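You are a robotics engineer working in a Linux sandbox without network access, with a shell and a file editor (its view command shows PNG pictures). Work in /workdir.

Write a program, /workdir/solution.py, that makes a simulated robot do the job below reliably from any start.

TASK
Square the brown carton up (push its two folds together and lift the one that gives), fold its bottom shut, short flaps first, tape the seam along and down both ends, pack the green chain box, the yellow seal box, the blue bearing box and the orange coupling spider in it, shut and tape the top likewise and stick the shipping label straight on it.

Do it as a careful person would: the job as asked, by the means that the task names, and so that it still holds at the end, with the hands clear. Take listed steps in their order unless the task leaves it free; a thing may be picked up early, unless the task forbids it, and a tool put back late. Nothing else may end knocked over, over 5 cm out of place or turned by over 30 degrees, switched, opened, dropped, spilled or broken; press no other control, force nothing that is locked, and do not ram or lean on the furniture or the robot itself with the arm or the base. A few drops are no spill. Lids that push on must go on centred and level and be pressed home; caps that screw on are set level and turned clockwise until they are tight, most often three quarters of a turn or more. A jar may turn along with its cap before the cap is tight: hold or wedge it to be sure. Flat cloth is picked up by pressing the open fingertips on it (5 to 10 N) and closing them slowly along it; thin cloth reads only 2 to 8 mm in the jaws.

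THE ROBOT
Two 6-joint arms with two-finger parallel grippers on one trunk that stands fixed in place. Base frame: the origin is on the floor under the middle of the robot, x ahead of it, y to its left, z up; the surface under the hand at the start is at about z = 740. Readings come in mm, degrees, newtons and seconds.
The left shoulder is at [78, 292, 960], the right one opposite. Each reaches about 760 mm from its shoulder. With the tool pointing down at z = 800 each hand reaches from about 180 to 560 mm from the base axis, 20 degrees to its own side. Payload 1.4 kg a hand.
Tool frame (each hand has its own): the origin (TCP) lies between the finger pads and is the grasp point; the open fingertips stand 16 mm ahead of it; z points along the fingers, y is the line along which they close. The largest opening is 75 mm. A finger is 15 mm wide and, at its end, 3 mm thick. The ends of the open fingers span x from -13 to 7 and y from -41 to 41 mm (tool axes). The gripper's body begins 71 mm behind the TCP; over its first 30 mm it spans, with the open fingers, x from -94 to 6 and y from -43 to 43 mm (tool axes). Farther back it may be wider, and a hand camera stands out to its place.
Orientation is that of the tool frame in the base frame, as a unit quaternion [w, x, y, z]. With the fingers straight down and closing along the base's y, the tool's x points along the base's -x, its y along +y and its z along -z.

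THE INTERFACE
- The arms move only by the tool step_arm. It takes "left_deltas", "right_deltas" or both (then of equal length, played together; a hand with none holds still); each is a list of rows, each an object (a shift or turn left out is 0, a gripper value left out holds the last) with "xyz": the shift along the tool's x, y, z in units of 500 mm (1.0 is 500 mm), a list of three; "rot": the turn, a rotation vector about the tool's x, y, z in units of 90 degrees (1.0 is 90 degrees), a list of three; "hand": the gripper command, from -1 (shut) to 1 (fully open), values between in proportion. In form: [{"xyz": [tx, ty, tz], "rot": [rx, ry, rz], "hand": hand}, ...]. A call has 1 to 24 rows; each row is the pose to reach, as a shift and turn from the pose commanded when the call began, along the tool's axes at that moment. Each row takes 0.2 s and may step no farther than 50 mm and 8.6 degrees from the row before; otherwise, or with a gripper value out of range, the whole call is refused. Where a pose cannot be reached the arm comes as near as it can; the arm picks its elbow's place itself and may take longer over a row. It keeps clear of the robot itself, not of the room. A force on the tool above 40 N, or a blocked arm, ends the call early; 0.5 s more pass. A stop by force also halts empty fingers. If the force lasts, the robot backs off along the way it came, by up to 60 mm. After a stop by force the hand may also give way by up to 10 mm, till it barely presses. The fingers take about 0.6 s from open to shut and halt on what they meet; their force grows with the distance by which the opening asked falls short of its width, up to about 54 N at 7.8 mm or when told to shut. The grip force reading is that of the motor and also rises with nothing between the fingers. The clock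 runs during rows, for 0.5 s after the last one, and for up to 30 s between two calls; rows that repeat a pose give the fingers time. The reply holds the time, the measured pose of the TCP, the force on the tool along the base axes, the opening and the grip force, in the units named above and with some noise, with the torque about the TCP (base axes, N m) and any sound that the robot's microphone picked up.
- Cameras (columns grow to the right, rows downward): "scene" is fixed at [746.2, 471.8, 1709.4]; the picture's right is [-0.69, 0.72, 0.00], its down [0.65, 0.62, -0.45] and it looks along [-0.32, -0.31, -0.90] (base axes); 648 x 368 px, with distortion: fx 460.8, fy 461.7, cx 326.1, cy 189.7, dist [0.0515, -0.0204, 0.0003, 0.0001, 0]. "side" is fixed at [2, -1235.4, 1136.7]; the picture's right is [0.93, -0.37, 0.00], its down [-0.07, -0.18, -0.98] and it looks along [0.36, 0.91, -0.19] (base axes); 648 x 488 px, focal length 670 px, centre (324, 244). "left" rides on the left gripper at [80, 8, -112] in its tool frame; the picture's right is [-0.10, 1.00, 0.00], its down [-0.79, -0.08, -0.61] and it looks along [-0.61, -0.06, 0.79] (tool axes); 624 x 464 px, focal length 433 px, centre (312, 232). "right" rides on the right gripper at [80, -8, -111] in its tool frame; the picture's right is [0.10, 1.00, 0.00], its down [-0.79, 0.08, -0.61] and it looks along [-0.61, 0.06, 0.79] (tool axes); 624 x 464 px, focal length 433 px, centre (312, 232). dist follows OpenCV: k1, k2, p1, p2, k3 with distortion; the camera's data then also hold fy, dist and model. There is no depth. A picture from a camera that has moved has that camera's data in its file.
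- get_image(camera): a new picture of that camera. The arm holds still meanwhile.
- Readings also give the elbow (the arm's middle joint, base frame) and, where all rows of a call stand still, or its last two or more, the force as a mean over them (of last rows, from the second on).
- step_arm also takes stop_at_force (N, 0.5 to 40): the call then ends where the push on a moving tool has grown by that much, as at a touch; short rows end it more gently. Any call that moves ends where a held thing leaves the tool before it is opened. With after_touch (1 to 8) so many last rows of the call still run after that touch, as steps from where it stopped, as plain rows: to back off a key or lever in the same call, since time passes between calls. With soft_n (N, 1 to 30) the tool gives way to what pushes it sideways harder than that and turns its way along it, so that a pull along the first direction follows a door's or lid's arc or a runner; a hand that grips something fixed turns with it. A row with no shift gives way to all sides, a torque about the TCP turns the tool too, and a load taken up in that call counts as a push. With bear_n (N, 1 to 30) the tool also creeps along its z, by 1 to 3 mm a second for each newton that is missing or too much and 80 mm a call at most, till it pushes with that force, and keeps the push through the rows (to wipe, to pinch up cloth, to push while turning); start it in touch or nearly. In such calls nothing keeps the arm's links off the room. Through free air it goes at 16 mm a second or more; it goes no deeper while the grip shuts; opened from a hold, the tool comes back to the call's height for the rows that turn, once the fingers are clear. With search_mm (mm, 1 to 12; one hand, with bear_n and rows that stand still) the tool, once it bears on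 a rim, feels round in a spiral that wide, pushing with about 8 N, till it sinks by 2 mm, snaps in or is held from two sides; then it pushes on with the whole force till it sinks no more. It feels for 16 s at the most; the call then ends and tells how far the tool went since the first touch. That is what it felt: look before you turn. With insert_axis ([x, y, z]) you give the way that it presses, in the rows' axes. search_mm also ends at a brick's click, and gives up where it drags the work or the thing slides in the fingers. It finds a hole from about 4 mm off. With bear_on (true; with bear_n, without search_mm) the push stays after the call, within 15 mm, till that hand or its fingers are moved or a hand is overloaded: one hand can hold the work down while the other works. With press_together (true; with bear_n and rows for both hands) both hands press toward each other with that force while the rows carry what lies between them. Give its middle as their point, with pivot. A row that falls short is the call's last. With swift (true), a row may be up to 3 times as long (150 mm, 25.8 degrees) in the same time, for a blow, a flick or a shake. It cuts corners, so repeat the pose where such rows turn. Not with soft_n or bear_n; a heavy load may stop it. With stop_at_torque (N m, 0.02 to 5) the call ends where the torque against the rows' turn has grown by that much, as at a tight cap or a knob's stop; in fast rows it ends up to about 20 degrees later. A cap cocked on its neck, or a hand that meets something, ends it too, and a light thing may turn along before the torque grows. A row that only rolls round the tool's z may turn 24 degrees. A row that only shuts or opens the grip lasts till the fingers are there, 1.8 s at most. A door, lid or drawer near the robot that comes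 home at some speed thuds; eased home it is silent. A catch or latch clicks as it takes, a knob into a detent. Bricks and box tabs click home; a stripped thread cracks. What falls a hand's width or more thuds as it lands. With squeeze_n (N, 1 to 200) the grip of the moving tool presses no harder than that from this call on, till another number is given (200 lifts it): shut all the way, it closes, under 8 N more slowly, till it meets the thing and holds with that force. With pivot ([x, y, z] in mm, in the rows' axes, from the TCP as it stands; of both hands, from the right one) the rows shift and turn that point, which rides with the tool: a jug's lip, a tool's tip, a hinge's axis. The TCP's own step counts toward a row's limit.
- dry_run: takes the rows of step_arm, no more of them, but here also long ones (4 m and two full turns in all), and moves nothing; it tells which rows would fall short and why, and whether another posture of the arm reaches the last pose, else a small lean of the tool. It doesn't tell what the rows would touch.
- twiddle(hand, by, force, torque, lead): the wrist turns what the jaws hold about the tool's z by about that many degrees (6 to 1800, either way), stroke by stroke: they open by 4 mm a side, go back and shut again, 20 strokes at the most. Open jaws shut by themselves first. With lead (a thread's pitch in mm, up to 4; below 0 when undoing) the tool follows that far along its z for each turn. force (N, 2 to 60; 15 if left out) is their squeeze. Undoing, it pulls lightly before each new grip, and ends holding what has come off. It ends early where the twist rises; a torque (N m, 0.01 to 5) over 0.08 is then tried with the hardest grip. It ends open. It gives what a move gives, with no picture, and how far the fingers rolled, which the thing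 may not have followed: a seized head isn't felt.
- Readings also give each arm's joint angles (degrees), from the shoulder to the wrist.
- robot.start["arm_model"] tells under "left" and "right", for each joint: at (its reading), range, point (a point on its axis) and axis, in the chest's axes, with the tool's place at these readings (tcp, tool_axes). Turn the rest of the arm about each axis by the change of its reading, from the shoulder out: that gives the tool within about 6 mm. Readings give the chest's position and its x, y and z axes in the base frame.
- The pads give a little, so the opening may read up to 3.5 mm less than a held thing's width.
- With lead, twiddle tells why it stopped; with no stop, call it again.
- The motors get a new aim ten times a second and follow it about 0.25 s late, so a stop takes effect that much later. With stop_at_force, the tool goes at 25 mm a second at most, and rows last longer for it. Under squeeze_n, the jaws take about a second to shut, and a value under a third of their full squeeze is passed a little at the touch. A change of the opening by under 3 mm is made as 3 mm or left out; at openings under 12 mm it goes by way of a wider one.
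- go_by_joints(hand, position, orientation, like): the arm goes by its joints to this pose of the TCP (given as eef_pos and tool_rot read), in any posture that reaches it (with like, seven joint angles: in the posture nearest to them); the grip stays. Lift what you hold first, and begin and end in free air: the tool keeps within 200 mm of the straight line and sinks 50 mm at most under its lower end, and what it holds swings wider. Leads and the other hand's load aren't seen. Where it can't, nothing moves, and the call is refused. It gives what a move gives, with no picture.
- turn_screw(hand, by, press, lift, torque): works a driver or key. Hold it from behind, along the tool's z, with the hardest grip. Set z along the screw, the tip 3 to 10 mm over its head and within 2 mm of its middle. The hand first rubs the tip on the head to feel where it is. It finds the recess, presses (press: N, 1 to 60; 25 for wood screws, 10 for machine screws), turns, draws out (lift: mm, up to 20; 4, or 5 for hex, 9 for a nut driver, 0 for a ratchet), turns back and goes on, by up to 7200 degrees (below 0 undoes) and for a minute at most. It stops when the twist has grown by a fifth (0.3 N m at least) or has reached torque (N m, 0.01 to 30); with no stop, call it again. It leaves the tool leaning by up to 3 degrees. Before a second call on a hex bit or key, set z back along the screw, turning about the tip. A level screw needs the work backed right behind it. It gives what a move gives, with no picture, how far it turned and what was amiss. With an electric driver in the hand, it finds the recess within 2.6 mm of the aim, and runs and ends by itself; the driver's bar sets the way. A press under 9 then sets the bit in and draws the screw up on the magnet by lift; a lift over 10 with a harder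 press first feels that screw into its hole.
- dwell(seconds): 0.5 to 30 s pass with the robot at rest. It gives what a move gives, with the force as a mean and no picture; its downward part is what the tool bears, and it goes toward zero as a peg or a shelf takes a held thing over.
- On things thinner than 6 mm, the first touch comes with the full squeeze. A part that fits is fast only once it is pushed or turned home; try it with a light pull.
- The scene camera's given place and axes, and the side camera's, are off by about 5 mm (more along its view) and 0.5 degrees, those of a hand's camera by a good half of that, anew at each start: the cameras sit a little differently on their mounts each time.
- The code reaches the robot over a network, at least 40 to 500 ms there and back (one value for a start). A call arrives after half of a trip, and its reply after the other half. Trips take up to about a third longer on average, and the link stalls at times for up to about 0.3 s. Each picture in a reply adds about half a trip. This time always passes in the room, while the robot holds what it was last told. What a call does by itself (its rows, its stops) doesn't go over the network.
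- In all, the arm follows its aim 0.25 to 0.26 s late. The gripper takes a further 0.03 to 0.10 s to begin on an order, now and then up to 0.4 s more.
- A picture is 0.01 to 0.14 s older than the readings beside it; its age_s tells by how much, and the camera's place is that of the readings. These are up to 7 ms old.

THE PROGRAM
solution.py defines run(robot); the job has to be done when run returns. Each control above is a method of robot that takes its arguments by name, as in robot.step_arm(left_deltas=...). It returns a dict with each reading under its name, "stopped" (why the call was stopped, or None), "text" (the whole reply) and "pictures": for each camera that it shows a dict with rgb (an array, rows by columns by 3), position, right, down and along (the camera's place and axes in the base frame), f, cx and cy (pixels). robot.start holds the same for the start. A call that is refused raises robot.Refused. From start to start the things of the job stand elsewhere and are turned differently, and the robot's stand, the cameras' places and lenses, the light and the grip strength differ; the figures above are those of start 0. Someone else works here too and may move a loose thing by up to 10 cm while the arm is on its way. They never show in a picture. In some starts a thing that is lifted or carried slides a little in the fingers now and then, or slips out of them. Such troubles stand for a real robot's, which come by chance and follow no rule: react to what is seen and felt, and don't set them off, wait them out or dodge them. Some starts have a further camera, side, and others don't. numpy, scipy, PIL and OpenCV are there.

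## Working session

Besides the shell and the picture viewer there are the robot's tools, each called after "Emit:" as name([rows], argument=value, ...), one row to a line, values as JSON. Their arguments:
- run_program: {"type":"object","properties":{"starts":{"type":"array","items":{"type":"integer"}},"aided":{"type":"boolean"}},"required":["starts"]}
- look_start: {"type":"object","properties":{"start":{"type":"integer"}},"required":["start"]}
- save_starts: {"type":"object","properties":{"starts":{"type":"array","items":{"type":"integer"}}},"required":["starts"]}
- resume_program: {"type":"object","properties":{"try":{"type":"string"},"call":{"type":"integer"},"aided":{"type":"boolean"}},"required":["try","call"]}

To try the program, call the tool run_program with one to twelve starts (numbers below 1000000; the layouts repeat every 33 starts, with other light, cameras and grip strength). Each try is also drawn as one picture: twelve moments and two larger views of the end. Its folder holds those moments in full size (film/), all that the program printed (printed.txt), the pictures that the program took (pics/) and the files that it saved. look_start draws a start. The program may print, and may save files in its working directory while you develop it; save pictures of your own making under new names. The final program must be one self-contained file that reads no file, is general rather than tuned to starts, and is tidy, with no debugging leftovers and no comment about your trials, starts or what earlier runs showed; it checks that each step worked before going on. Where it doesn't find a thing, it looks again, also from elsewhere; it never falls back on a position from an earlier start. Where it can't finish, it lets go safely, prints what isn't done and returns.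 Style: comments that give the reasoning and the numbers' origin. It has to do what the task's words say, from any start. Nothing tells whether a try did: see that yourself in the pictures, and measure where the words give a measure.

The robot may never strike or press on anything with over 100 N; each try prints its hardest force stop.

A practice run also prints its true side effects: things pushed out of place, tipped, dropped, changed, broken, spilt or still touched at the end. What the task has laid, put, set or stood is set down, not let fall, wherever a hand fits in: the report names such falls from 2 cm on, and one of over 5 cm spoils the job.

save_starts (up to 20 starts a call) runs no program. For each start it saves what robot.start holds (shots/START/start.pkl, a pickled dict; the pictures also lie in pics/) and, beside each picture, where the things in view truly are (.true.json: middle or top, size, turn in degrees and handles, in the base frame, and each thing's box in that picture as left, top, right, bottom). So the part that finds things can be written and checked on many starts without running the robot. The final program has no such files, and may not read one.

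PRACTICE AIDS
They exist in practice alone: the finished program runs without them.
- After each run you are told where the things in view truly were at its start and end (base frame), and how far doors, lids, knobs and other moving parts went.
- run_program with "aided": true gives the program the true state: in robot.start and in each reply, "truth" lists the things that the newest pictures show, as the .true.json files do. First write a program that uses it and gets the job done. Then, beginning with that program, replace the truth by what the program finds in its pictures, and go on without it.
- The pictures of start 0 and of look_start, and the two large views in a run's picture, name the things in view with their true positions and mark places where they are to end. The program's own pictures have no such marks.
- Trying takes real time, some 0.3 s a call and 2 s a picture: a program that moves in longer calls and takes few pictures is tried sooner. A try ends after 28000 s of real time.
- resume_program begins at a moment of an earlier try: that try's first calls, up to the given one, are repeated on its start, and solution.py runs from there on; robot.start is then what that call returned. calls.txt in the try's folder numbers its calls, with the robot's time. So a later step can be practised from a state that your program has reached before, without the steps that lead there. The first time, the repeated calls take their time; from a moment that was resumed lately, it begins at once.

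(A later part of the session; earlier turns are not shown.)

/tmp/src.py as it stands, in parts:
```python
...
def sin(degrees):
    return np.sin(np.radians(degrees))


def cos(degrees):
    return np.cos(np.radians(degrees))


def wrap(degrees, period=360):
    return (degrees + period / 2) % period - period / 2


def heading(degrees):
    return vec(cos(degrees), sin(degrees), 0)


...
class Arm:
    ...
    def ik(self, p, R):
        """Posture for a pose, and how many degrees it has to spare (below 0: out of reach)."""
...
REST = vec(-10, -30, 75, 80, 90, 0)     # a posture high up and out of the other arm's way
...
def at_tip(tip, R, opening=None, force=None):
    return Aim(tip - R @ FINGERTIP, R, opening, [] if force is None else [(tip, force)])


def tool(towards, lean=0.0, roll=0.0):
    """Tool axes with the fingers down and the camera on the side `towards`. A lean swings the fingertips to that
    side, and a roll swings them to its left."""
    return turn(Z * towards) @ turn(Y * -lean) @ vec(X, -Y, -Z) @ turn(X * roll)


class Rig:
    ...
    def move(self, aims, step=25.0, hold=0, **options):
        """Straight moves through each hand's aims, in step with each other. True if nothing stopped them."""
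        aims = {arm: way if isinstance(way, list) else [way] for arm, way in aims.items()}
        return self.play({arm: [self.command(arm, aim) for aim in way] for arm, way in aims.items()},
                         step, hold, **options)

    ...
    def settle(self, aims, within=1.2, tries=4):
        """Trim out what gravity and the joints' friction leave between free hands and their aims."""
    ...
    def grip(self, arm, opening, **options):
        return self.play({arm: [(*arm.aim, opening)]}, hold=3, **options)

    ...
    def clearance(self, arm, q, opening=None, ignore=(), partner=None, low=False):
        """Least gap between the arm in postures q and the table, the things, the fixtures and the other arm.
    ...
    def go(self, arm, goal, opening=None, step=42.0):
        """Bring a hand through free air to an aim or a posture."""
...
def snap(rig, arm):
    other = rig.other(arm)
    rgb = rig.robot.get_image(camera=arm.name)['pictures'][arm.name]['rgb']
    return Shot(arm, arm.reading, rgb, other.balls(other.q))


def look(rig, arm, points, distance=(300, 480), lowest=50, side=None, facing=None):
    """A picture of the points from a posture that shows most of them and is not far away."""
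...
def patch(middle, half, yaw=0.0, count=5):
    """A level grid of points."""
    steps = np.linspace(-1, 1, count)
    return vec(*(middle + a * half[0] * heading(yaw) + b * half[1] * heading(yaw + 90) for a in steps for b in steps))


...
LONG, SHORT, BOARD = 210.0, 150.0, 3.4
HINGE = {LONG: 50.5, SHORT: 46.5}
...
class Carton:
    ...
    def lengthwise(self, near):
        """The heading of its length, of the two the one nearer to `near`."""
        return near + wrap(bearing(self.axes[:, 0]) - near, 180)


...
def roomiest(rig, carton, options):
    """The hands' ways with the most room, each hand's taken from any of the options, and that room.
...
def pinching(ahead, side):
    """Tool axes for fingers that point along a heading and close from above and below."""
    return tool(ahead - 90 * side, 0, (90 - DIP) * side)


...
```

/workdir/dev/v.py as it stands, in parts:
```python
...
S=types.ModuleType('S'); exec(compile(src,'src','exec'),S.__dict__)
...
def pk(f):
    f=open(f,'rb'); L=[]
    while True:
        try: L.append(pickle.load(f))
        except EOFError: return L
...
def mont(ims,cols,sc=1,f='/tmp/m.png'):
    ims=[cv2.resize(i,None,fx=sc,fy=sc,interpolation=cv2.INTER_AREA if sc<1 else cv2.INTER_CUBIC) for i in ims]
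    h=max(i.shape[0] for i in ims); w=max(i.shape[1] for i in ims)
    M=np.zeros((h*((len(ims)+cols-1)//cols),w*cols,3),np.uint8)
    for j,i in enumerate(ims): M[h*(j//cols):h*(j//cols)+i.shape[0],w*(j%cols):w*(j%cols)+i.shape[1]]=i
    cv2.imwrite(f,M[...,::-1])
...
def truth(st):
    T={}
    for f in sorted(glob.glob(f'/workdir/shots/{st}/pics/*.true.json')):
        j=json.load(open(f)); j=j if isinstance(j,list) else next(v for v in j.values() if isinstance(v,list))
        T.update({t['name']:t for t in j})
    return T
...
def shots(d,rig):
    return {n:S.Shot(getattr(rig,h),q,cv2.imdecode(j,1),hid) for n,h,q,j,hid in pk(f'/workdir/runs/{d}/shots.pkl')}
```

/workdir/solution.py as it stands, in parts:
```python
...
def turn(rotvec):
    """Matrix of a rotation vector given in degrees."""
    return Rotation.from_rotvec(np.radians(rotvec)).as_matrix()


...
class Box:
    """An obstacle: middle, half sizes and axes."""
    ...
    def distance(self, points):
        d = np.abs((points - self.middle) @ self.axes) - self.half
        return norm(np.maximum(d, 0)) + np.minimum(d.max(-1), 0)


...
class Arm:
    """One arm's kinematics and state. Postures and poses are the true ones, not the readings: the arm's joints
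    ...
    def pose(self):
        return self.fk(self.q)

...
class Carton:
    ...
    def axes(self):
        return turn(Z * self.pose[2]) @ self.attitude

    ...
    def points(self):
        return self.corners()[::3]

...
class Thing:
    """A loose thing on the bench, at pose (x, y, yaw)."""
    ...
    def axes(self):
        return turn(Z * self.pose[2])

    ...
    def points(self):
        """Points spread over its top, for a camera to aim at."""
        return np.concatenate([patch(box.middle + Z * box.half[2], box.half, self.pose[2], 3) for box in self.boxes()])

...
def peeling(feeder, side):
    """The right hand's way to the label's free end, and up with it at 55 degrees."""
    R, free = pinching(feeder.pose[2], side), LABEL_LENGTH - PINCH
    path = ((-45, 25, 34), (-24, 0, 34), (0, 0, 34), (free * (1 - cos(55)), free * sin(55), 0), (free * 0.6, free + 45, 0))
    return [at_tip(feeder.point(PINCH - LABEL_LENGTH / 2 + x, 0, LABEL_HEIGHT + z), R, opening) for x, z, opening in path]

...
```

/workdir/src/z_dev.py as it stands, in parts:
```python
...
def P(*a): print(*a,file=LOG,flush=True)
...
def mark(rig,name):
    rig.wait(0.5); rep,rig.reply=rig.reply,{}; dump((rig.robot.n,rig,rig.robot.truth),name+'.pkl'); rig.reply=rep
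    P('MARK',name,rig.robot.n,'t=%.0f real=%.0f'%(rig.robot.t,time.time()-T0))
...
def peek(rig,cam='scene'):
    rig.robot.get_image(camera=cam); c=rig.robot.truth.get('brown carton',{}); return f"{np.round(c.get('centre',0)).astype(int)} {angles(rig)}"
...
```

```bash
cd /workdir && cat src/m_pack.py; cat dev/v.py | head -60; cat dev/build.sh dev/lg.sh; cat runs/055_start17/log.txt | cut -c1-200
```

```text
# ------------------------------------------------------------------- packing

# The hand, 190 mm long and 125 wide, fits into the carton only at its middle, and its wrist motor clears the flaps
# only while the fingers are rolled away from the robot. So the first good is pushed aside, and the others are
# stacked beside it, out of the short flaps' sweep. Each berth is the height of what the good lies on, the hand's
# lean and roll, the fingertips' place along the carton, and how far from its middle the good is held.
BERTHS = dict(zip(GOODS, ((0, 12, 12, 21, 0), (0, 15, 14, 27, 20), (30, 6, 14, 11, 9), (50, 0, 14, 1, 0))))
FLOOR, RIM = TABLE + 2 * BOARD + 1, TABLE + BOARD + 2 * HINGE[LONG] + FLAP


def packing_heading(rig):
    """The carton's heading for packing: nearly square to the left arm, so that its wrist motor points across."""
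    return bearing(rig.bench.spot - rig.left.base) + 81


def in_carton(rig, carton, ahead, outward, z, lean, roll, opening=None):
    towards = carton.lengthwise(packing_heading(rig))
    tip = vec(*carton.pose[:2], z) + heading(towards) * ahead + heading(towards - 90) * outward
    return at_tip(tip, tool(towards, lean, -roll), opening)


def packing_grasps(good):
    """Grasps that leave a good nearly level in its berth, the best first."""
    _, lean, _, _, ahead = BERTHS[good.name]
    return good_grasps(good, [lean + more for more in (0, -5, 5, -10, 10, -15, -20)], [0], ahead)


def look_in(rig, carton):
    """Measure the open carton from above. Returns for each good whose colour shows in it how far outward it reaches."""
    towards = carton.lengthwise(packing_heading(rig))
    shot = look(rig, rig.left, patch(carton.middle + Z * 80, (LONG / 2, SHORT / 2), towards, 3), (230, 320), 77)
    share, seen = match([shot], carton, 24, 9, 0, upper_flaps(carton, 1.5, 1.5))
    if share > 0.5:
        vars(carton).update(vars(seen))
    else:
        watch(rig, carton, flaps=upper_flaps(carton, 3, 3))
        rig.go(rig.right, REST)
    plan, found = Plan(carton.pose[:2] - 130, carton.pose[:2] + 130, 3.0), {}
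    ahead, inward = np.moveaxis((plan.xy - carton.pose[:2]) @ turn(Z * towards)[:2, :2], -1, 0)
    for name, (colour, _, _, height) in GOODS.items():
        cells = plan.share([shot], FLOOR + BERTHS[name][0] + height, COLOURS[colour]) * rectangle(LONG, SHORT)(ahead, inward) > 0
        # 40 cells are a quarter of the smallest good.
        if cells.sum() > 40:
            found[name] = np.percentile(-inward[cells], 95)
    return found


def stow(rig, carton, good):
    """Lower the held good into its berth. Rolled with the hand, it comes down on its edge."""
    arm, (base, lean, roll, ahead, _) = rig.left, BERTHS[good.name]
    _, _, width, height = GOODS[good.name]
    rest = FLOOR + base + (height - 12) * cos(roll) + width / 2 * sin(roll)
    above, low, at = (in_carton(rig, carton, ahead, 70 * sin(roll), z, lean, roll) for z in (RIM + 50, rest + 15, rest - 2))
    rig.go(arm, above)
    rig.settle({arm: above}, 2.0, 2)
    rig.move({arm: low}, 12)
    rig.settle({arm: low}, 2.0, 2)
    rig.move({arm: at}, 4, hold=1)
    rig.release(arm)
    rig.grip(arm, good.kind.width + 10, squeeze_n=200)
    rig.move({arm: [Aim(at.p - at.R[:, 2] * 16, at.R), in_carton(rig, carton, ahead, 70 * sin(roll), rest + 40, lean, roll), above]}, 12)


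def push_aside(rig, carton, good):
    """Push the first good against the near wall with the shut fingertips."""
    arm, (_, lean, _, ahead, _) = rig.left, BERTHS[good.name]
    way = [in_carton(rig, carton, ahead, outward, z, lean, roll, 0) for outward, z, roll in (
        (30, RIM + 30, 20), (35, FLOOR + 60, 22), (57, FLOOR + 36, 26), (57, FLOOR + 14, 26), (18, FLOOR + 14, 15),
        (-21, FLOOR + 14, 4), (-8, FLOOR + 20, 6), (10, FLOOR + 60, 12), (15, RIM + 30, 14))]
    rig.go(arm, way[0])
    rig.move({arm: way[1:3]}, 12)
    rig.settle({arm: way[2]}, 2.0, 2)
    rig.move({arm: way[3:6]}, 7, hold=2)
    rig.move({arm: way[6:]}, 12)


def pack_good(rig, carton, good):
    arm, keep_off = rig.left, [Box(carton.middle, (190, 190, 100))]
    for _ in range(7):
        grasps = [grasp for grasp in packing_grasps(good) if ease(rig, arm, good, good.pose[None], grasp)[0] > 6]
        try:
            if not grasps:
                set_aside(rig, arm, good, good_grasps(good), keep_off, packing_grasps(good)[:6], packing_grasps(good))
                continue
            if not pick(rig, arm, good, grasps[0]):
                continue
            stow(rig, carton, good)
        except Slipped:
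            good.pose[:2] = arm.pose[0][:2]
            rig.shift({arm: Z * max(40, RIM + 40 - arm.tip[2])}, 12)
        found = look_in(rig, carton)
        if good.name in found:
            rig.things.remove(good)
            return found[good.name]
        find(rig, arm, good)
    raise Trouble(f'the {good.name} could not be packed')


def pack(rig, carton):
    turn_to(rig, carton, rig.bench.spot, packing_heading(rig))
    rig.go(rig.right, REST)
    look_in(rig, carton)
    first, *others = [thing for thing in rig.things if thing.name in GOODS]
    outward = pack_good(rig, carton, first)
    for _ in range(3):
        if outward > -12:
            push_aside(rig, carton, first)
            outward = look_in(rig, carton).get(first.name, -50)
    for good in others:
        pack_good(rig, carton, good)
import sys,os,pickle,glob,types,numpy as np,cv2
src=''.join(open(f).read() for f in sorted(glob.glob('/workdir/src/[a-y]_*.py')))
S=types.ModuleType('S'); exec(compile(src,'src','exec'),S.__dict__)
open('/tmp/src.py','w').write(src)
np.set_printoptions(precision=1,suppress=True,linewidth=200)
def pk(f):
    f=open(f,'rb'); L=[]
    while True:
        try: L.append(pickle.load(f))
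        except EOFError: return L
def q_of(arm,pc):
    # joint readings from the picture's own camera data
    place=np.array(pc['position']); A=np.array([pc['right'],pc['down'],pc['along']]).T
    q0=np.array([0,0,100,70,90,0.]); c,a=arm.camera(q0,np.zeros(6)); p,R=arm.fk(q0)
    tool=A@a.T@R
    return arm.ik(place-tool@(R.T@(c-p)),tool)[0]
def draw(shot,blocks,col=(0,255,255),im=None,sp=4):
    im=shot.rgb.copy() if im is None else im
    cam=shot.camera; i,l,n=blocks.edges(shot,cam,sp)
    if len(i):
        for u,v in S.project(cam,blocks.place(i,l))[0]: im[int(round(v)),int(round(u))]=col
    return im
def mont(ims,cols,sc=1,f='/tmp/m.png'):
    ims=[cv2.resize(i,None,fx=sc,fy=sc,interpolation=cv2.INTER_AREA if sc<1 else cv2.INTER_CUBIC) for i in ims]
    h=max(i.shape[0] for i in ims); w=max(i.shape[1] for i in ims)
    M=np.zeros((h*((len(ims)+cols-1)//cols),w*cols,3),np.uint8)
    for j,i in enumerate(ims): M[h*(j//cols):h*(j//cols)+i.shape[0],w*(j%cols):w*(j%cols)+i.shape[1]]=i
    cv2.imwrite(f,M[...,::-1])
NOB=(np.zeros((1,3)),np.zeros(1))
def over(d):
    sh,cal,c0,c,T=pickle.load(open(f'/workdir/runs/{d}/over.pkl','rb')); arms={h:S.Arm(h) for h in('left','right')}
    for a,k in zip(arms.values(),cal): a.offset,a.seat,a.mount,a.bench_tone=k
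    return arms,[S.Shot(arms[h],q,rgb,hid) for h,q,rgb,hid in sh],c,T
def ortho(shots,low,high,cell,z,yaw=0,org=(0,0),mode='median'):
    pl=S.Plan(low,high,cell); P=np.dstack([pl.xy@S.turn(S.Z*yaw)[:2,:2].T+org,np.full(pl.xy.shape[:2],z)]); L=[]
    for s in shots:
        uv=S.project(s.camera,P.reshape(-1,3))[0].reshape(pl.xy.shape); im=np.float32(s.sample(s.rgb,uv)); im[~S.lookup(s.clear,uv)]=np.nan; L.append(im)
    import warnings; warnings.simplefilter('ignore')
    return np.ascontiguousarray(np.uint8(np.nan_to_num(np.nanmedian(L,0)))[::-1,::-1])
import json
def truth(st):
    T={}
    for f in sorted(glob.glob(f'/workdir/shots/{st}/pics/*.true.json')):
        j=json.load(open(f)); j=j if isinstance(j,list) else next(v for v in j.values() if isinstance(v,list))
        T.update({t['name']:t for t in j})
    return T
def layout(st):
    """a Rig with the true layout of a start (bench edges and card guessed)"""
    from fake import Fake
    T=truth(st); rig=S.Rig(Fake(st)); c=T.get('carton leaflet')
    B=json.load(open('/workdir/dev/benches.json')).get(str(st))
    rig.bench=S.Bench(*B[:3]); x,y,yaw=B[3:]; ax=S.turn(S.Z*yaw); le=ax@S.turn(S.Y*26)
    rig.fixtures+=[S.Box(S.vec(x,y,740)+le@S.vec(15,0,150),(20,215,152),le),S.Box(S.vec(x,y,740)+ax@S.vec(115,0,60),(85,215,60),ax)]
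    for n in ('tape gun','label feeder',*S.GOODS):
        t=S.Thing(n); tt=T[{'tape gun':'red tape gun','label feeder':'shipping label'}.get(n,n)]
        t.pose[:]=*tt.get('centre',tt.get('top'))[:2],tt['yaw']+90*('label' in n)
        if n=='tape gun': t.pose[:2]+=(t.axes@[30.5,9.5,0])[:2]
        rig.things.append(t)
    tt=T['brown carton']; rig.things.append(S.Carton((*(np.array(tt['centre'][:2])+75*S.heading(tt['yaw'])[:2]),tt['yaw'])))
    return rig
#!/bin/bash
# dev/build.sh [dev file]  -> solution.py ; without argument builds the final program
cd /workdir
if [ -n "$1" ]; then cat src/[a-y]_*.py src/z_dev.py "$@" > solution.py; else cat src/[a-y]_*.py > solution.py; fi
python3 -m py_compile solution.py
#!/bin/bash
d=$(ls -d /workdir/runs/* | tail -1); n=$(basename $d | cut -c1-3)
for d in /workdir/runs/${n}_*; do echo "== $(basename $d)"; grep -v '^  File\|^    [~^]\|^    [a-z]' $d/log.txt | tail -n ${1:-60} | cut -c1-${2:-190}; done
(array([ 13., -34., 134.]), 0, 49, [885.0, 967.0], array([443.5,  22. , 792. ]))
MARK above 779 t=1357 real=88
48 [-8.8 -4.9 74.6] (array([ 12., -34., 101.]), 0, 49, [852.0, 934.0], array([443.5,  22. , 792. ]))
40 [-17.   -9.4  62. ] (array([  6., -34.,  90.]), 0, 44, [844.0, 921.0], array([443.5,  22. , 792. ]))
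30 [-25.8 -15.   49.3] (array([  0., -34.,  84.]), 0, 35, [844.0, 908.0], array([443.5,  22. , 792. ]))
20 [-31.5 -18.9  34.6] (array([ -4., -34.,  77.]), 0, 25, [844.0, 894.0], array([443.5,  22. , 792. ]))
10 [-35.6 -22.2  18.2] (array([ -7., -34.,  69.]), 0, 13, [844.0, 878.0], array([443.5,  22. , 792. ]))
3 [-36.5 -23.    7.6] (array([ -7., -34.,  64.]), 0, 2, [844.0, 868.0], array([443.5,  22. , 792. ]))
(np.float64(-16.927216837856463), np.float64(-16.927216837856463)) 61.44050011353586
Traceback (most recent call last):
  File "solution.py", line 2158, in run
    main(rig)
    ~~~~^^^^^
  File "solution.py", line 2203, in main
    rig.go(left,dab(40,40)); rig.move({left:dab(40,12)},12); rig.settle({left:dab(40,12)},2,2); rig.move({left:dab(40,0,7)},6,hold=2); P(left.tip-mid,lab()); snap(rig,arm); mark(rig,'held')
    ~~~~~~^^^^^^^^^^^^^^^^^
  File "solution.py", line 414, in go
    opening, final = goal.opening, self.command(arm, goal)
                                   ~~~~~~~~~~~~^^^^^^^^^^^
  File "solution.py", line 276, in command
    raise Trouble(f'the {arm.name} hand cannot reach {np.round(aim.p)}')
<run_path>.Trouble: the left hand cannot reach [483.  14. 901.]

MARK crash 798 t=1368 real=122
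```

```bash
cd /workdir && cat > /tmp/a.py <<'E'
import sys; sys.path.insert(0,'/workdir/dev')
from v import *
L=pk('/workdir/runs/055_start17/shots.pkl')
mont([cv2.imdecode(s[3],1) for s in L if s[0] in (778,785,791,797)],2,0.8)
E
python3 /tmp/a.py
```

```text
(no output)
```

View /tmp/m.png

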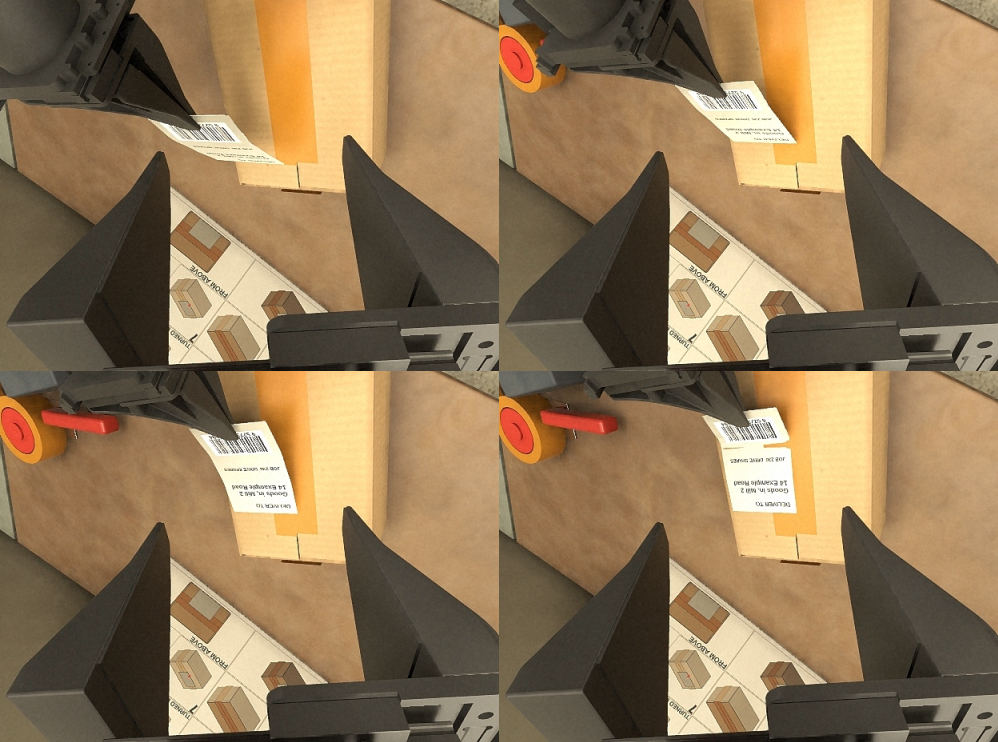

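```bash
cd /workdir && cat > dev/s10.py <<'E'
FROM='055_start17/above'
def main(rig):
    carton=rig.things[-1]; feeder=rig.things[1]; arm=rig.right; left=rig.left; side=-1
    def lab():
        peek(rig); T=rig.robot.truth; t=T['shipping label']; c=np.add(T['brown carton']['centre'],T['brown carton back wall']['centre'])/2; a=heading(T['brown carton']['yaw']); r=t['centre']-c
        return np.round([r@a,r@np.cross(Z,a),r[2]]),round(wrap(t['yaw']+90-T['brown carton']['yaw'],180)),t['tilt'],t['foot_top_z'],c
    ahead=carton.lengthwise(40); mid=carton.middle+Z*(HINGE[LONG]+BOARD)+heading(ahead-90)*30; R=pinching(ahead,side); d=heading(ahead)
    def lay(a,up=0,op=0): return at_tip(mid+d*(62-99*cos(a))+Z*(99*sin(a)+up),R,op)
    for a in (48,40,30,22,16,12):
        rig.move({arm:lay(a)},6,hold=1); P(a,arm.tip-mid,lab()); snap(rig,left)
    opts=[{left:[at_tip(mid+d*u+Z*up,tool(t,-pitch,roll),0) for u,up in ((40,40),(40,0),(52,0),(-50,0))]} for roll in (20,35,0) for t in (180,200,160,140,220) for pitch in (25,35,15,45)]
    for o in opts[:0]: P(rig.room(o,[carton]))
    ways,room=roomiest(rig,carton,opts); D=ways[left][0].R; P(room,[k for k,o in enumerate(opts) if o[left] is ways[left]],rig.clearance(left,left.ik(ways[left][1].p,D)[0],0,[carton],low=True))
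    def dab(u,up,f=0): return at_tip(mid+d*u+Z*up,D,0,-Z*f)
    rig.go(left,dab(40,40)); rig.move({left:dab(40,12)},12); rig.settle({left:dab(40,12)},2,2); rig.move({left:dab(40,0,7)},6,hold=2); P(left.tip-mid,lab()); snap(rig,arm); mark(rig,'held')
    rig.grip(arm,12,squeeze_n=200); P(lab()); snap(rig,arm)
    for back,up in ((12,20),(30,24),(50,40)):
        rig.move({arm:at_tip(mid+d*(-35-back)+Z*up,R,12)},5,hold=1); P(back,arm.force,lab()); snap(rig,arm)
    rig.go(arm,REST); mark(rig,'free')
    for u in (40,52,24,8,-8,-24,-38,-50):
        rig.move({left:[dab(u,14),dab(u,0,7),dab(u,0,7),dab(u,14)]},6)
    P(lab()); rig.move({left:dab(-50,50)}); look(rig,left,patch(mid,(90,60),ahead),(240,320),35); mark(rig,'done')
E
dev/build.sh dev/s10.py
```

```text
(no output)
```

Emit:
resume_program(try="055_start17", call=779, aided=true)

```text
start 17: the program ran to its end; ended at 1421 s after 51 calls; force stops 0; side effects: none; picture: runs/056_start17/film.png
truly, at the start (base frame, mm): brown carton middle [461.0, 97.0, 742.0], turned -66.0 degrees; green chain box middle [470.0, 394.0, 752.0], turned 174.0 degrees; brown carton inside top [421.0, 79.0, 818.0], turned -66.0 degrees; yellow seal box middle [598.0, 308.0, 755.0], turned -13.0 degrees; blue bearing box middle [627.0, 459.0, 750.0], turned -10.0 degrees; orange coupling spider middle [653.0, 94.0, 749.0], turned -169.0 degrees; shipping label middle [478.0, -413.0, 815.0], turned -58.0 degrees; brown carton back bottom flap middle [442.0, -76.0, 751.0], turned to 0.0 degrees (shut 90.0, open 0.0); brown carton front bottom flap middle [380.0, 61.0, 742.0], turned to 0.0 degrees (shut 90.0, open 0.0); brown carton left bottom flap middle [371.0, 90.0, 748.0], turned to 0.0 degrees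 (shut 90.0, open 0.0); brown carton right bottom flap middle [458.0, -102.0, 744.0], turned to -0.0 degrees (shut 90.0, open 0.0); brown carton back wall middle [523.0, -39.0, 751.0], turned to 178.0 degrees (shut 90.0, open 0.0); brown carton left wall middle [449.0, 125.0, 748.0], turned to 2.0 degrees (shut 90.0, open 0.0); red tape gun middle [506.0, -234.0, 769.0], turned -2.0 degrees; brown carton back top flap middle [604.0, -2.0, 751.0], turned to 0.0 degrees (shut 90.0, open 0.0); brown carton left top flap middle [526.0, 160.0, 748.0], turned to 0.0 degrees (shut 90.0, open 0.0)
truly, at the end (base frame, mm): brown carton middle [402.0, 87.0, 792.0], turned 31.0 degrees; shipping label middle [455.0, -8.0, 845.0], turned -59.0 degrees; brown carton left top flap middle [384.0, -13.0, 837.0], turned to 92.8 degrees (shut 90.0, open 0.0); brown carton front top flap middle [422.0, 54.0, 843.0], turned to 90.4 degrees (shut 90.0, open 0.0); brown carton back top flap middle [465.0, -10.0, 843.0], turned to 90.6 degrees (shut 90.0, open 0.0); brown carton left wall middle [352.0, -34.0, 792.0], turned to 88.4 degrees (shut 90.0, open 0.0); brown carton right top flap middle [503.0, 57.0, 835.0], turned to 95.6 degrees (shut 90.0, open 0.0); brown carton back wall middle [485.0, -43.0, 792.0], turned to 91.6 degrees (shut 90.0, open 0.0); brown carton right wall middle [535.0, 77.0, 792.0], turned to 88.4 degrees (shut 90.0, open 0.0)
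truly, parts that move: brown carton back bottom flap turns from 90 (shut) to 0 (open) degrees: 0 at the start, 0 to 0 on the way, 0 at the end; brown carton front bottom flap turns from 90 (shut) to 0 (open) degrees: 0 at the start, 0 to 0 on the way, 0 at the end; brown carton left bottom flap turns from 90 (shut) to 0 (open) degrees: 0 at the start, 0 to 0 on the way, 0 at the end; brown carton right bottom flap turns from 90 (shut) to 0 (open) degrees: -0 at the start, -0 to -0 on the way, -0 at the end; brown carton back wall turns from 90 (shut) to 0 (open) degrees: 178 at the start, 91.6 to 178 on the way, 91.6 at the end; brown carton left wall turns from 90 (shut) to 0 (open) degrees: 2 at the start, 2 to 88.4 on the way, 88.4 at the end; brown carton back top flap turns from 90 (shut) to 0 (open) degrees: 0 at the start, 0 to 90.6 on the way, 90.6 at the end; brown carton left top flap turns from 90 (shut) to 0 (open) degrees: 0 at the start, 0 to 94.7 on the way, 92.8 at the end
```

```bash
cd /workdir && dev/lg.sh 40
```

```text
== 056_start17
48 [-4.  -2.7 75.1] (array([ 17., -31., 101.]), 0, 49, [852.0, 934.0], array([443.5,  22. , 792. ]))
40 [-12.2  -7.6  62.1] (array([ 11., -32.,  90.]), 0, 44, [844.0, 920.0], array([443.5,  22. , 792. ]))
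30 [-21.5 -12.7  48.6] (array([  5., -31.,  84.]), 0, 34, [844.0, 908.0], array([443.5,  22. , 792. ]))
22 [-26.1 -15.9  37.2] (array([  2., -32.,  79.]), 0, 27, [844.0, 897.0], array([443.5,  22. , 792. ]))
16 [-28.8 -18.2  28.4] (array([  0., -32.,  74.]), 0, 22, [844.0, 888.0], array([443.5,  22. , 792. ]))
12 [-29.7 -18.9  21.9] (array([ -1., -32.,  71.]), 0, 18, [844.0, 881.0], array([443.5,  22. , 792. ]))
15 [0] 49.32604256052667
[26.4 25.1 -3.8] (array([ -1., -32.,  71.]), 0, 22, [844.0, 882.0], array([443.5,  22. , 792. ]))
MARK held 803 t=1373 real=65
(array([ -2., -31.,  69.]), 0, 18, [844.0, 877.0], array([443.5,  22. , 792. ]))
12 [ 1.1  2.1 -0.6] (array([ -5., -32.,  63.]), 0, 12, [844.0, 866.0], array([443.5,  22. , 792. ]))
30 [ 1.4  0.7 -1.1] (array([ -6., -32.,  58.]), 0, 10, [844.0, 855.0], array([443.5,  22. , 792. ]))
50 [ 1.7  0.9 -0.5] (array([ -6., -32.,  57.]), 0, 9, [844.0, 854.0], array([443.5,  22. , 792. ]))
MARK free 817 t=1385 real=95
(array([ -6., -32.,  53.]), 0, 1, [844.0, 845.0], array([443.5,  22. , 792. ]))
MARK done 830 t=1421 real=138
```

```bash
cd /workdir && cat > /tmp/a.py <<'E'
import sys; sys.path.insert(0,'/workdir/dev')
from v import *
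L=pk('/workdir/runs/056_start17/shots.pkl'); print([s[:2] for s in L])
mont([cv2.imdecode(s[3],1) for s in [L[5],L[6],L[8],L[-1]]],2,0.8)
E
python3 /tmp/a.py; cat runs/056_start17/printed.txt | tail -5
```

```text
[(782, 'left'), (785, 'left'), (788, 'left'), (791, 'left'), (794, 'left'), (797, 'left'), (802, 'right'), (806, 'right'), (809, 'right'), (812, 'right'), (815, 'right'), (829, 'left')]
```

View /tmp/m.png

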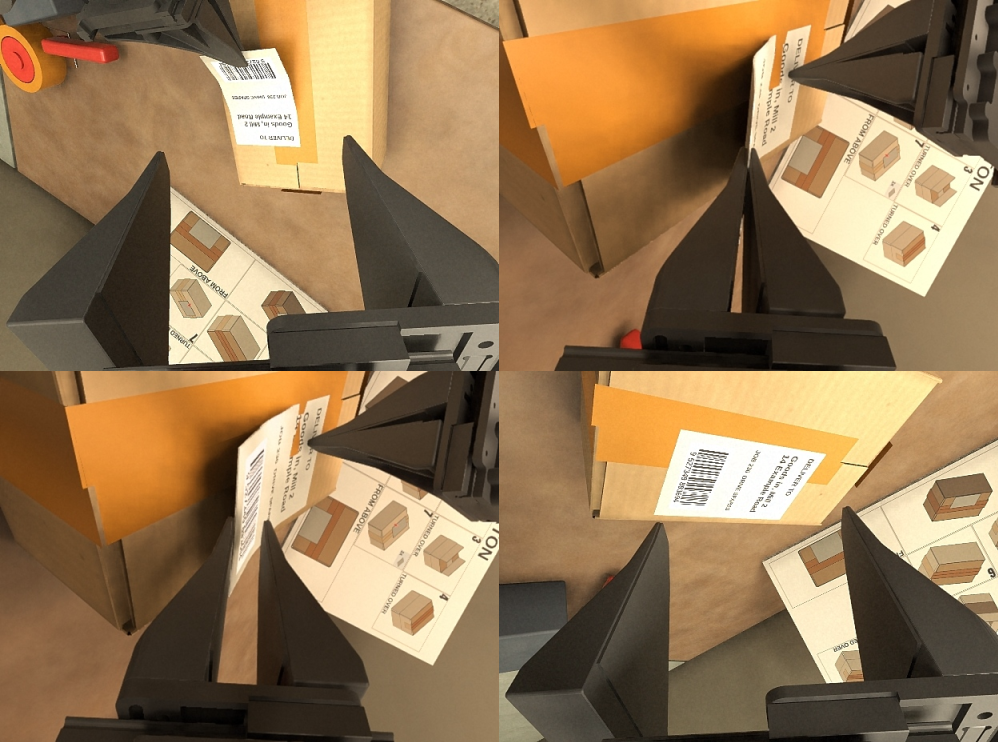

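```bash
cd /workdir
grep -n "roll\|measure\|bare" runs/053_start17/log.txt | cut -c1-150 | head -60; echo; grep -n "roll" runs/049_start17/log.txt | cut -c1-150 | head -14
```

```text
6: ! 586 main/fold_short_flaps/move stopped in row 4 (right hand): the held thing left the tool; the comma {'stopped in row 4 (right hand)': 'the held
17:     roll 661 [-145, 25, 12] [-146, -2, 26] 0
18:     roll 662 [-145, 25, 12] [-145, 0, 25] 0
19:   measure 666 True 0.72 [-6.   3.3 -2.9  0.7 -3.5 -2.8]
21:     roll 671 [-145, -50, 12] [-144, 1, -46] 0
22:     roll 672 [-130, -50, 12] [-130, -1, -52] 0
23:     roll 673 [-120, -50, 12, 4] [-125, 2, -49] -10 rip
24:     roll 674 [-120, -25, 12, 4] [-124, 2, -26] -10 rip, rip
25:     roll 675 [-120, -4, 12, 4] [-120, 2, -5] -6 rip
26:     roll 676 [-94, 12, 13, 0, 4] [-86, -6, 5] 7 rip
27:     roll 677 [-75, 12, 14, 0, 4] [-75, -2, 4] 7
28:     roll 678 [-45, 12, 15, 0, 4] [-51, 5, 5] -1 rip, rip
29:     roll 679 [-15, 12, 15, 0, 4] [-20, 0, 4] 1 rip
31:     roll 685 [15, 12, 22, 0, 4] [17, 4, 5] -2 rip, rip
32:     roll 686 [40, 12, 32, 0, 4] [43, 0, 6] -2 rip
33:     roll 687 [65, 12, 41, 0, 4] [69, -2, 7] -2 rip, rip
34:     roll 688 [88, 12, 48, 0, 4] [90, -3, 9] -2 rip
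35:     roll 689 [100, 12, 48, 0, 4] [114, -14, -10] 19
36:     roll 690 [122, -18, 48] [126, 2, -20] 0
37:     roll 691 [117, -18, 48, -2] [109, -3, -15] 7
38:     roll 692 [110, -20, 48, -4] [106, 1, -19] 2 rip
39:     roll 693 [109, -35, 48, -4] [106, 3, -31] 0 rip
40:     roll 694 [109, -50, 48, -4] [107, 2, -46] -1 rip
41:     roll 695 [109, -50, 44, -2] [108, 2, -47] 0 snap
42:     roll 696 [150, -30, 30] [147, 2, -27] 0
43:     roll 697 [160, 60, 25] [158, 1, 60] 0
46:   bare_stretches 716 ['seam']
```

```bash
cd /workdir && ls runs/054_start17 | head -20; cut -c1-170 runs/054_start17/log.txt | tail -14; cat dev/t15.py | head -30; cat dev/fake.py | head -40
```

```text
calls.txt
film
film.png
log.txt
peeled.pkl
pics
pinch.pkl
printed.txt
shots.pkl
solution.py
swivel.pkl
trace.txt
['seam']
   roomiest 728 15
   watch 743 0.77 [429.6  16.4 210.2] op[88.7] [90 90 90 90 90 90 90 90] | bbf=90 btf=91 fbf=90 ftf=90 lbf=90 ltf=95 lw=88 rbf=90 rtf=97
MARK swivel 744 t=1314 real=447
   sight 747 label  True 0.63 [ 461.7 -419.    31.8] ([478, -413, 815], -58.0)
(np.float64(37.10222833676252), np.float64(65.00809672872037))
{'centre': [478.0, -413.0, 815.0], 'size': [76.0, 114.0, 0.0], 'yaw': -58.0, 'tilt': 0, 'foot_top_z': [814.0, 816.0]} [ 425.1 -442.1  814.4] []
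0.5 {'centre': [481.0, -412.0, 826.0], 'size': [76.0, 114.0, 0.0], 'yaw': -58.0, 'tilt': 0, 'foot_top_z': [815.0, 838.0]}
MARK pinch 760 t=1339 real=471
[-0.6 -0.4 -1.5] [ 435.6 -437.   838.1] {'centre': [487.0, -410.0, 833.0], 'size': [76.0, 114.0, 0.0], 'yaw': -58.0, 'tilt': 16, 'foot_top_z': [815.0, 850.0]} ['snap']
[ 0.2 -0.7 -2.3] [ 446.4 -429.9  863.5] {'centre': [494.0, -405.0, 845.0], 'size': [76.0, 114.0, 0.0], 'yaw': -58.0, 'tilt': 32, 'foot_top_z': [815.0, 875.0]} ['snap']
[-1.2  0.8 -0.8] [ 461.2 -419.2  896.7] {'centre': [501.0, -399.0, 867.0], 'size': [76.0, 114.0, 0.0], 'yaw': -57.0, 'tilt': 49, 'foot_top_z': [826.0, 908.0]} ['snap']
{'centre': [515.0, -392.0, 930.0], 'size': [76.0, 114.0, 0.0], 'yaw': -58.0, 'tilt': 49, 'foot_top_z': [888.0, 971.0]}
MARK peeled 773 t=1349 real=490
from v import *
V=S.vec; a=S.Arm('right')
print('lay'); 
for W in (430,470):
  for seam in (153,160,167):
    for side in (1,-1):
      row=[]
      for cam in (1,-1):
        for phi in (20,30,40,50,60):
          d=S.heading(seam+180); tip=V(W,20,850)-d*45+S.heading(seam+90)*side*33
          row.append(min(int(a.ik(*(lambda k:(k.p,k.R))(S.at_tip(tip+S.Z*up-d*b,S.tool(seam+180-90*cam,0,(90-phi)*cam))))[1]) for up,b in ((0,0),(90,0),(0,40))))
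      print(W,seam,side,row)
print('pick')
for st in range(33):
    T=truth(st); t=T['shipping label']; yaw=t['yaw']+90; c=V(*t['centre']); tip=c-S.heading(yaw)*45; row=[]
    for cam in (1,-1):
        for phi in (20,30,40,50,60):
          row.append(min(int(a.ik(*(lambda k:(k.p,k.R))(S.at_tip(tip+S.Z*up+S.heading(yaw)*b,S.tool(yaw-90*cam,0,(90-phi)*cam))))[1]) for up,b in ((0,0),(110,40),(0,-30))))
    print(st,c[:2].astype(int),int(yaw),row)
# kinematic stand-in for the robot: rows are followed exactly; pictures are blank
from v import *
class Fake:
    class Refused(Exception): pass
    def __init__(s,st):
        s.start=pickle.load(open(f'/workdir/shots/{st}/start.pkl','rb')); s.r={k:v for k,v in s.start.items() if k.startswith(('left_','right_'))}; s.r['stopped']=None; s.A={h:S.Arm(h) for h in('left','right')}; s.r['time_s']=0
    def step_arm(s,**a):
        for h in s.A:
            if h+'_deltas' in a:
                w,x,y,z=s.r[h+'_tool_rot']; R=S.Rotation.from_quat([x,y,z,w]).as_matrix(); p=np.array(s.r[h+'_eef_pos']); lp,lR=p,R
                for row in a[h+'_deltas']:
                    p2=p+R@np.array(row['xyz'])*500; R2=R@S.turn(np.array(row['rot'])*90)
                    assert S.norm(p2-lp)<50 and S.norm(S.rotvec(lR.T@R2))<8.6; lp,lR=p2,R2
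                    q,m=s.A[h].ik(p2,R2)
                    if m<0: print('out of reach',h,p2,q)
                    if 'hand' in row: s.r[h+'_grip_width']=(row['hand']+1)*37.5
                x,y,z,w=S.Rotation.from_matrix(R2).as_quat(); s.r[h+'_tool_rot']=[w,x,y,z]; s.r[h+'_eef_pos']=p2; s.r[h+'_joint angles']=np.insert(q,2,0); n=len(a[h+'_deltas'])
        s.r['time_s']+=n*.2+.5
        return dict(s.r)
    def dwell(s,seconds): return dict(s.r)
    def get_image(s,camera): return {'pictures':{camera:s.start['pictures'][camera]}}
if __name__=='__main__':
    os.chdir('/tmp'); sys.path.insert(0,'/workdir'); import solution
    for st in map(int,sys.argv[1:]): f=Fake(st); solution.run(f); print(st,f.r['time_s'])
    print(open('/tmp/log.txt').read()[-1500:])
```

```bash
cd /workdir && tail -22 runs/054_start17/solution.py | cut -c1-220; cat > dev/t16.py <<'E'
from v import *
V=S.vec; a=S.Arm('right')
for W in (430,470):
  for side in (1,-1):
    row=[]
    for ahead in range(-30,91,10):
        d=S.heading(ahead); mid=V(W,20,844)+S.heading(ahead-90)*30; R=S.pinching(ahead,side)
        row.append(min(int(a.ik(*(lambda k:(k.p,k.R))(S.at_tip(mid+d*u+S.Z*z,R)))[1]) for u,z in ((-4,110),(-35,20),(-85,40))))
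    print(W,side,row)
G=[];F=[]
for st in range(33):
    T=truth(st); t=T['shipping label']; f=S.Thing('label feeder'); f.pose[:]=*t['centre'][:2],t['yaw']+90
    r=[min(int(a.ik(k.p,k.R)[1]) for k in S.peeling(f,s)) for s in(1,-1)]
    g=S.Thing('tape gun'); tt=T.get('red tape gun')
    if tt: g.pose[:]=*tt['centre'][:2],tt['yaw']; g.pose[:2]+=(g.axes@[30.5,9.5,0])[:2]
    c=S.Box((430,20,790),(109,79,52),S.turn(S.Z*30))
    print(st,f.pose.astype(int),r,g.pose.astype(int),int(c.distance(g.points()).min()),end=' | ' if st%2==0 else '\n')
E
cd dev && python3 t16.py
```

```text
    Stroke.roll=roll
_measure=InHand.measure
def measure(s,rig,*a):
    r=_measure(s,rig,*a); P('   measure',rig.robot.n,r,'%.2f'%SHARE[0],s.slip); return r
InHand.measure=measure
spy('bare_stretches',lambda r,*a:r)
FROM='053_start17/crash'
def main(rig):
    carton=rig.things[-1]; carton.flaps[:]=90; feeder=rig.things[1]; arm=rig.right
    spy('roomiest',lambda r,*a:round(r[1]))
    def lab():
        peek(rig); t=rig.robot.truth['shipping label']; return {k:v for k,v in t.items() if k not in('name','box')}
    P(bare_stretches(rig,carton))
    was=carton.lengthwise(-20); slide(rig,carton,vec(*rig.bench.spot[:2],carton.pose[2]+40-was),was+90); mark(rig,'swivel')
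    rig.go(rig.left,REST)
    find(rig,arm,feeder)
    way=max((peeling(feeder,s) for s in(1,-1)),key=lambda w:min(rig.room({arm:w},[feeder]))); P(rig.room({arm:way},[feeder]))
    rig.go(arm,way[0]); rig.move({arm:way[1]},10); rig.settle({arm:way[1]}); snap(rig,arm); rig.move({arm:way[2]},6); rig.settle({arm:way[2]},1.5,2); snap(rig,arm); P(lab(),arm.tip,way[2].pushes)
    rig.grip(arm,0,squeeze_n=20); P(arm.opening,lab()); snap(rig,arm); mark(rig,'pinch')
    for t in (.3,.6,1):
        rig.move({arm:Aim(way[2].p+(way[3].p-way[2].p)*t,way[2].R,0)},5); P(arm.force,arm.tip,lab(),rig.heard[-1:]); snap(rig,arm)
    rig.move({arm:way[4]},8); P(lab()); snap(rig,arm); rig.dev=way; mark(rig,'peeled')
430 1 [8, 32, 37, 41, 46, 36, 30, 26, 19, 7, -6, -22, -39]
430 -1 [-58, -59, -38, -18, -1, 13, 24, 28, 36, 46, 46, 40, 37]
470 1 [10, 35, 38, 44, 50, 41, 35, 27, 16, 4, -9, -24, -41]
470 -1 [-58, -50, -30, -11, 3, 16, 28, 36, 45, 52, 45, 40, 19]
0 [ 554 -435   -7] [24, 33] [0 0 0] 180 | 1 [ 388 -412   -5] [-7, 5] [0 0 0] 180
2 [ 681 -441    6] [13, 26] [0 0 0] 180 | 3 [ 503 -492   12] [-13, 43] [ 493 -295   -3] 142
4 [ 489 -338  -11] [13, 8] [ 576 -136    9] 53 | 5 [ 469 -428  -33] [21, 8] [ 528 -243    8] 120
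6 [ 562 -485    6] [2, 51] [0 0 0] 180 | 7 [ 489 -503   24] [-40, 37] [ 481 -297   -2] 141
8 [ 408 -554   34] [-61, 17] [0 0 0] 180 | 9 [ 521 -403  -38] [40, 1] [ 575 -220   -7] 110
10 [ 453 -448  -19] [7, 9] [0 0 0] 180 | 11 [ 595 -420    0] [19, 41] [0 0 0] 180
12 [ 420 -396   -7] [-3, 4] [ 521 -171    0] 48 | 13 [ 432 -443  -32] [11, 1] [0 0 0] 180
14 [ 546 -427    2] [14, 37] [0 0 0] 180 | 15 [ 545 -370    0] [22, 28] [0 0 0] 180
16 [ 434 -434    0] [4, 19] [ 493 -237   -4] 89 | 17 [ 478 -413   32] [-41, 37] [ 536 -225   -2] 102
18 [ 481 -411  -16] [12, 11] [0 0 0] 180 | 19 [ 371 -445   27] [-61, 36] [0 0 0] 180
20 [ 481 -442  -22] [15, 12] [0 0 0] 180 | 21 [ 552 -425   -6] [24, 32] [0 0 0] 180
22 [ 404 -489   11] [-33, 37] [0 0 0] 180 | 23 [ 550 -463   17] [-11, 44] [0 0 0] 180
24 [ 584 -383    4] [18, 41] [ 522 -159    3] 41 | 25 [ 513 -371   16] [1, 36] [ 489 -185   -3] 43
26 [ 560 -468   -7] [20, 39] [0 0 0] 180 | 27 [ 422 -480  -26] [5, 5] [ 498 -293    8] 152
28 [ 545 -420    0] [17, 34] [0 0 0] 180 | 29 [ 595 -320    0] [30, 33] [ 563 -160    2] 61
30 [ 545 -470    0] [11, 42] [0 0 0] 180 | 31 [ 463 -437  -37] [23, 9] [0 0 0] 180
32 [ 385 -477    7] [-28, 34] [ 436 -264   11] 117 | 
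```

```bash
cd /workdir/dev && cat > t16.py <<'E'
from v import *
V=S.vec; a=S.Arm('right')
for st in (1,12,27,10,4,13,18):
    T=truth(st); t=T['shipping label']; f=S.Thing('label feeder'); f.pose[:]=*t['centre'][:2],t['yaw']+90
    for dip in (30,38,46):
        S.DIP=dip
        print(st,dip,[[int(a.ik(k.p,k.R)[1]) for k in S.peeling(f,s)] for s in(1,-1)],[a.ik(S.peeling(f,s)[1].p,S.peeling(f,s)[1].R)[0].astype(int) for s in(1,-1)])
E
python3 t16.py
```

```text
1 30 [[-15, -22, -5, 7, 20], [0, 2, 5, 16, 27]] [array([ -23,   45,  185, -110,   73,  -99]), array([-53,  20, 172, -62,  49,  60])]
1 38 [[-7, -6, -1, 15, 21], [5, 6, 9, 23, 35]] [array([ -21,    3,  181,  -56,   76, -100]), array([-50,   6, 168, -37,  55,  57])]
1 46 [[0, 0, 5, 20, 21], [11, 11, 15, 31, 44]] [array([ -19,  -10,  174,  -27,   79, -100]), array([-46,   0, 163, -19,  62,  57])]
12 30 [[-10, -5, 0, 13, 25], [-1, 1, 6, 18, 29]] [array([ -9,  33, 180, -93,  87, -91]), array([-40,  24, 173, -72,  61,  71])]
12 38 [[-3, 0, 4, 20, 27], [4, 6, 10, 25, 37]] [array([ -9,   8, 175, -55,  88, -91]), array([-38,   9, 168, -45,  65,  69])]
12 46 [[4, 6, 11, 26, 26], [11, 12, 16, 33, 42]] [array([ -9,  -2, 168, -30,  88, -91]), array([-35,   2, 162, -25,  70,  68])]
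27 30 [[0, 3, 9, 21, 32], [0, 4, 9, 21, 32]] [array([-12,  26, 171, -77, 101, -83]), array([-41,  26, 170, -76,  77,  82])]
27 38 [[5, 8, 13, 28, 33], [5, 8, 13, 29, 34]] [array([-13,  12, 166, -50,  99, -82]), array([-39,  12, 166, -50,  79,  81])]
27 46 [[12, 14, 20, 34, 33], [12, 15, 20, 35, 34]] [array([-14,   5, 160, -29,  97, -81]), array([-38,   5, 159, -28,  81,  80])]
10 30 [[1, 6, 12, 24, 31], [3, 8, 13, 25, 33]] [array([ -9,  26, 168, -74,  98, -85]), array([-35,  26, 166, -72,  75,  81])]
10 38 [[7, 11, 16, 31, 31], [9, 12, 17, 32, 34]] [array([-10,  14, 163, -49,  97, -84]), array([-34,  14, 162, -48,  78,  80])]
10 46 [[15, 17, 23, 32, 32], [16, 19, 24, 35, 35]] [array([-10,   8, 157, -28,  95, -84]), array([-33,   8, 155, -27,  80,  79])]
4 30 [[8, 12, 17, 29, 36], [3, 8, 13, 26, 28]] [array([ 12,  26, 162, -66, 110, -77]), array([-11,  26, 166, -73,  89,  89])]
4 38 [[13, 17, 22, 36, 38], [8, 12, 18, 28, 28]] [array([ 11,  16, 157, -44, 107, -75]), array([-11,  15, 162, -49,  89,  89])]
4 46 [[20, 23, 28, 40, 39], [16, 19, 24, 28, 28]] [array([  9,  11, 151, -25, 104, -74]), array([-11,   9, 155, -29,  89,  89])]
13 30 [[5, 9, 13, 25, 35], [-4, 0, 5, 18, 24]] [array([  3,  24, 165, -64, 120, -70]), array([-21,  28, 174, -82,  99,  95])]
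13 38 [[11, 13, 18, 32, 43], [1, 4, 10, 23, 23]] [array([  1,  13, 161, -41, 115, -67]), array([-22,  10, 170, -52,  97,  96])]
13 46 [[18, 19, 24, 40, 45], [9, 11, 16, 23, 23]] [array([  0,   8, 155, -23, 111, -66]), array([-23,   2, 163, -30,  96,  96])]
18 30 [[6, 11, 16, 28, 33], [5, 10, 15, 28, 31]] [array([ -1,  26, 163, -69, 102, -82]), array([-25,  26, 164, -71,  81,  85])]
18 38 [[12, 15, 21, 34, 34], [11, 14, 20, 32, 32]] [array([ -2,  16, 159, -46, 100, -81]), array([-25,  16, 160, -47,  82,  84])]
18 46 [[19, 22, 27, 35, 34], [18, 21, 26, 32, 32]] [array([ -3,  11, 152, -27,  98, -80]), array([-24,  10, 153, -28,  84,  83])]
```

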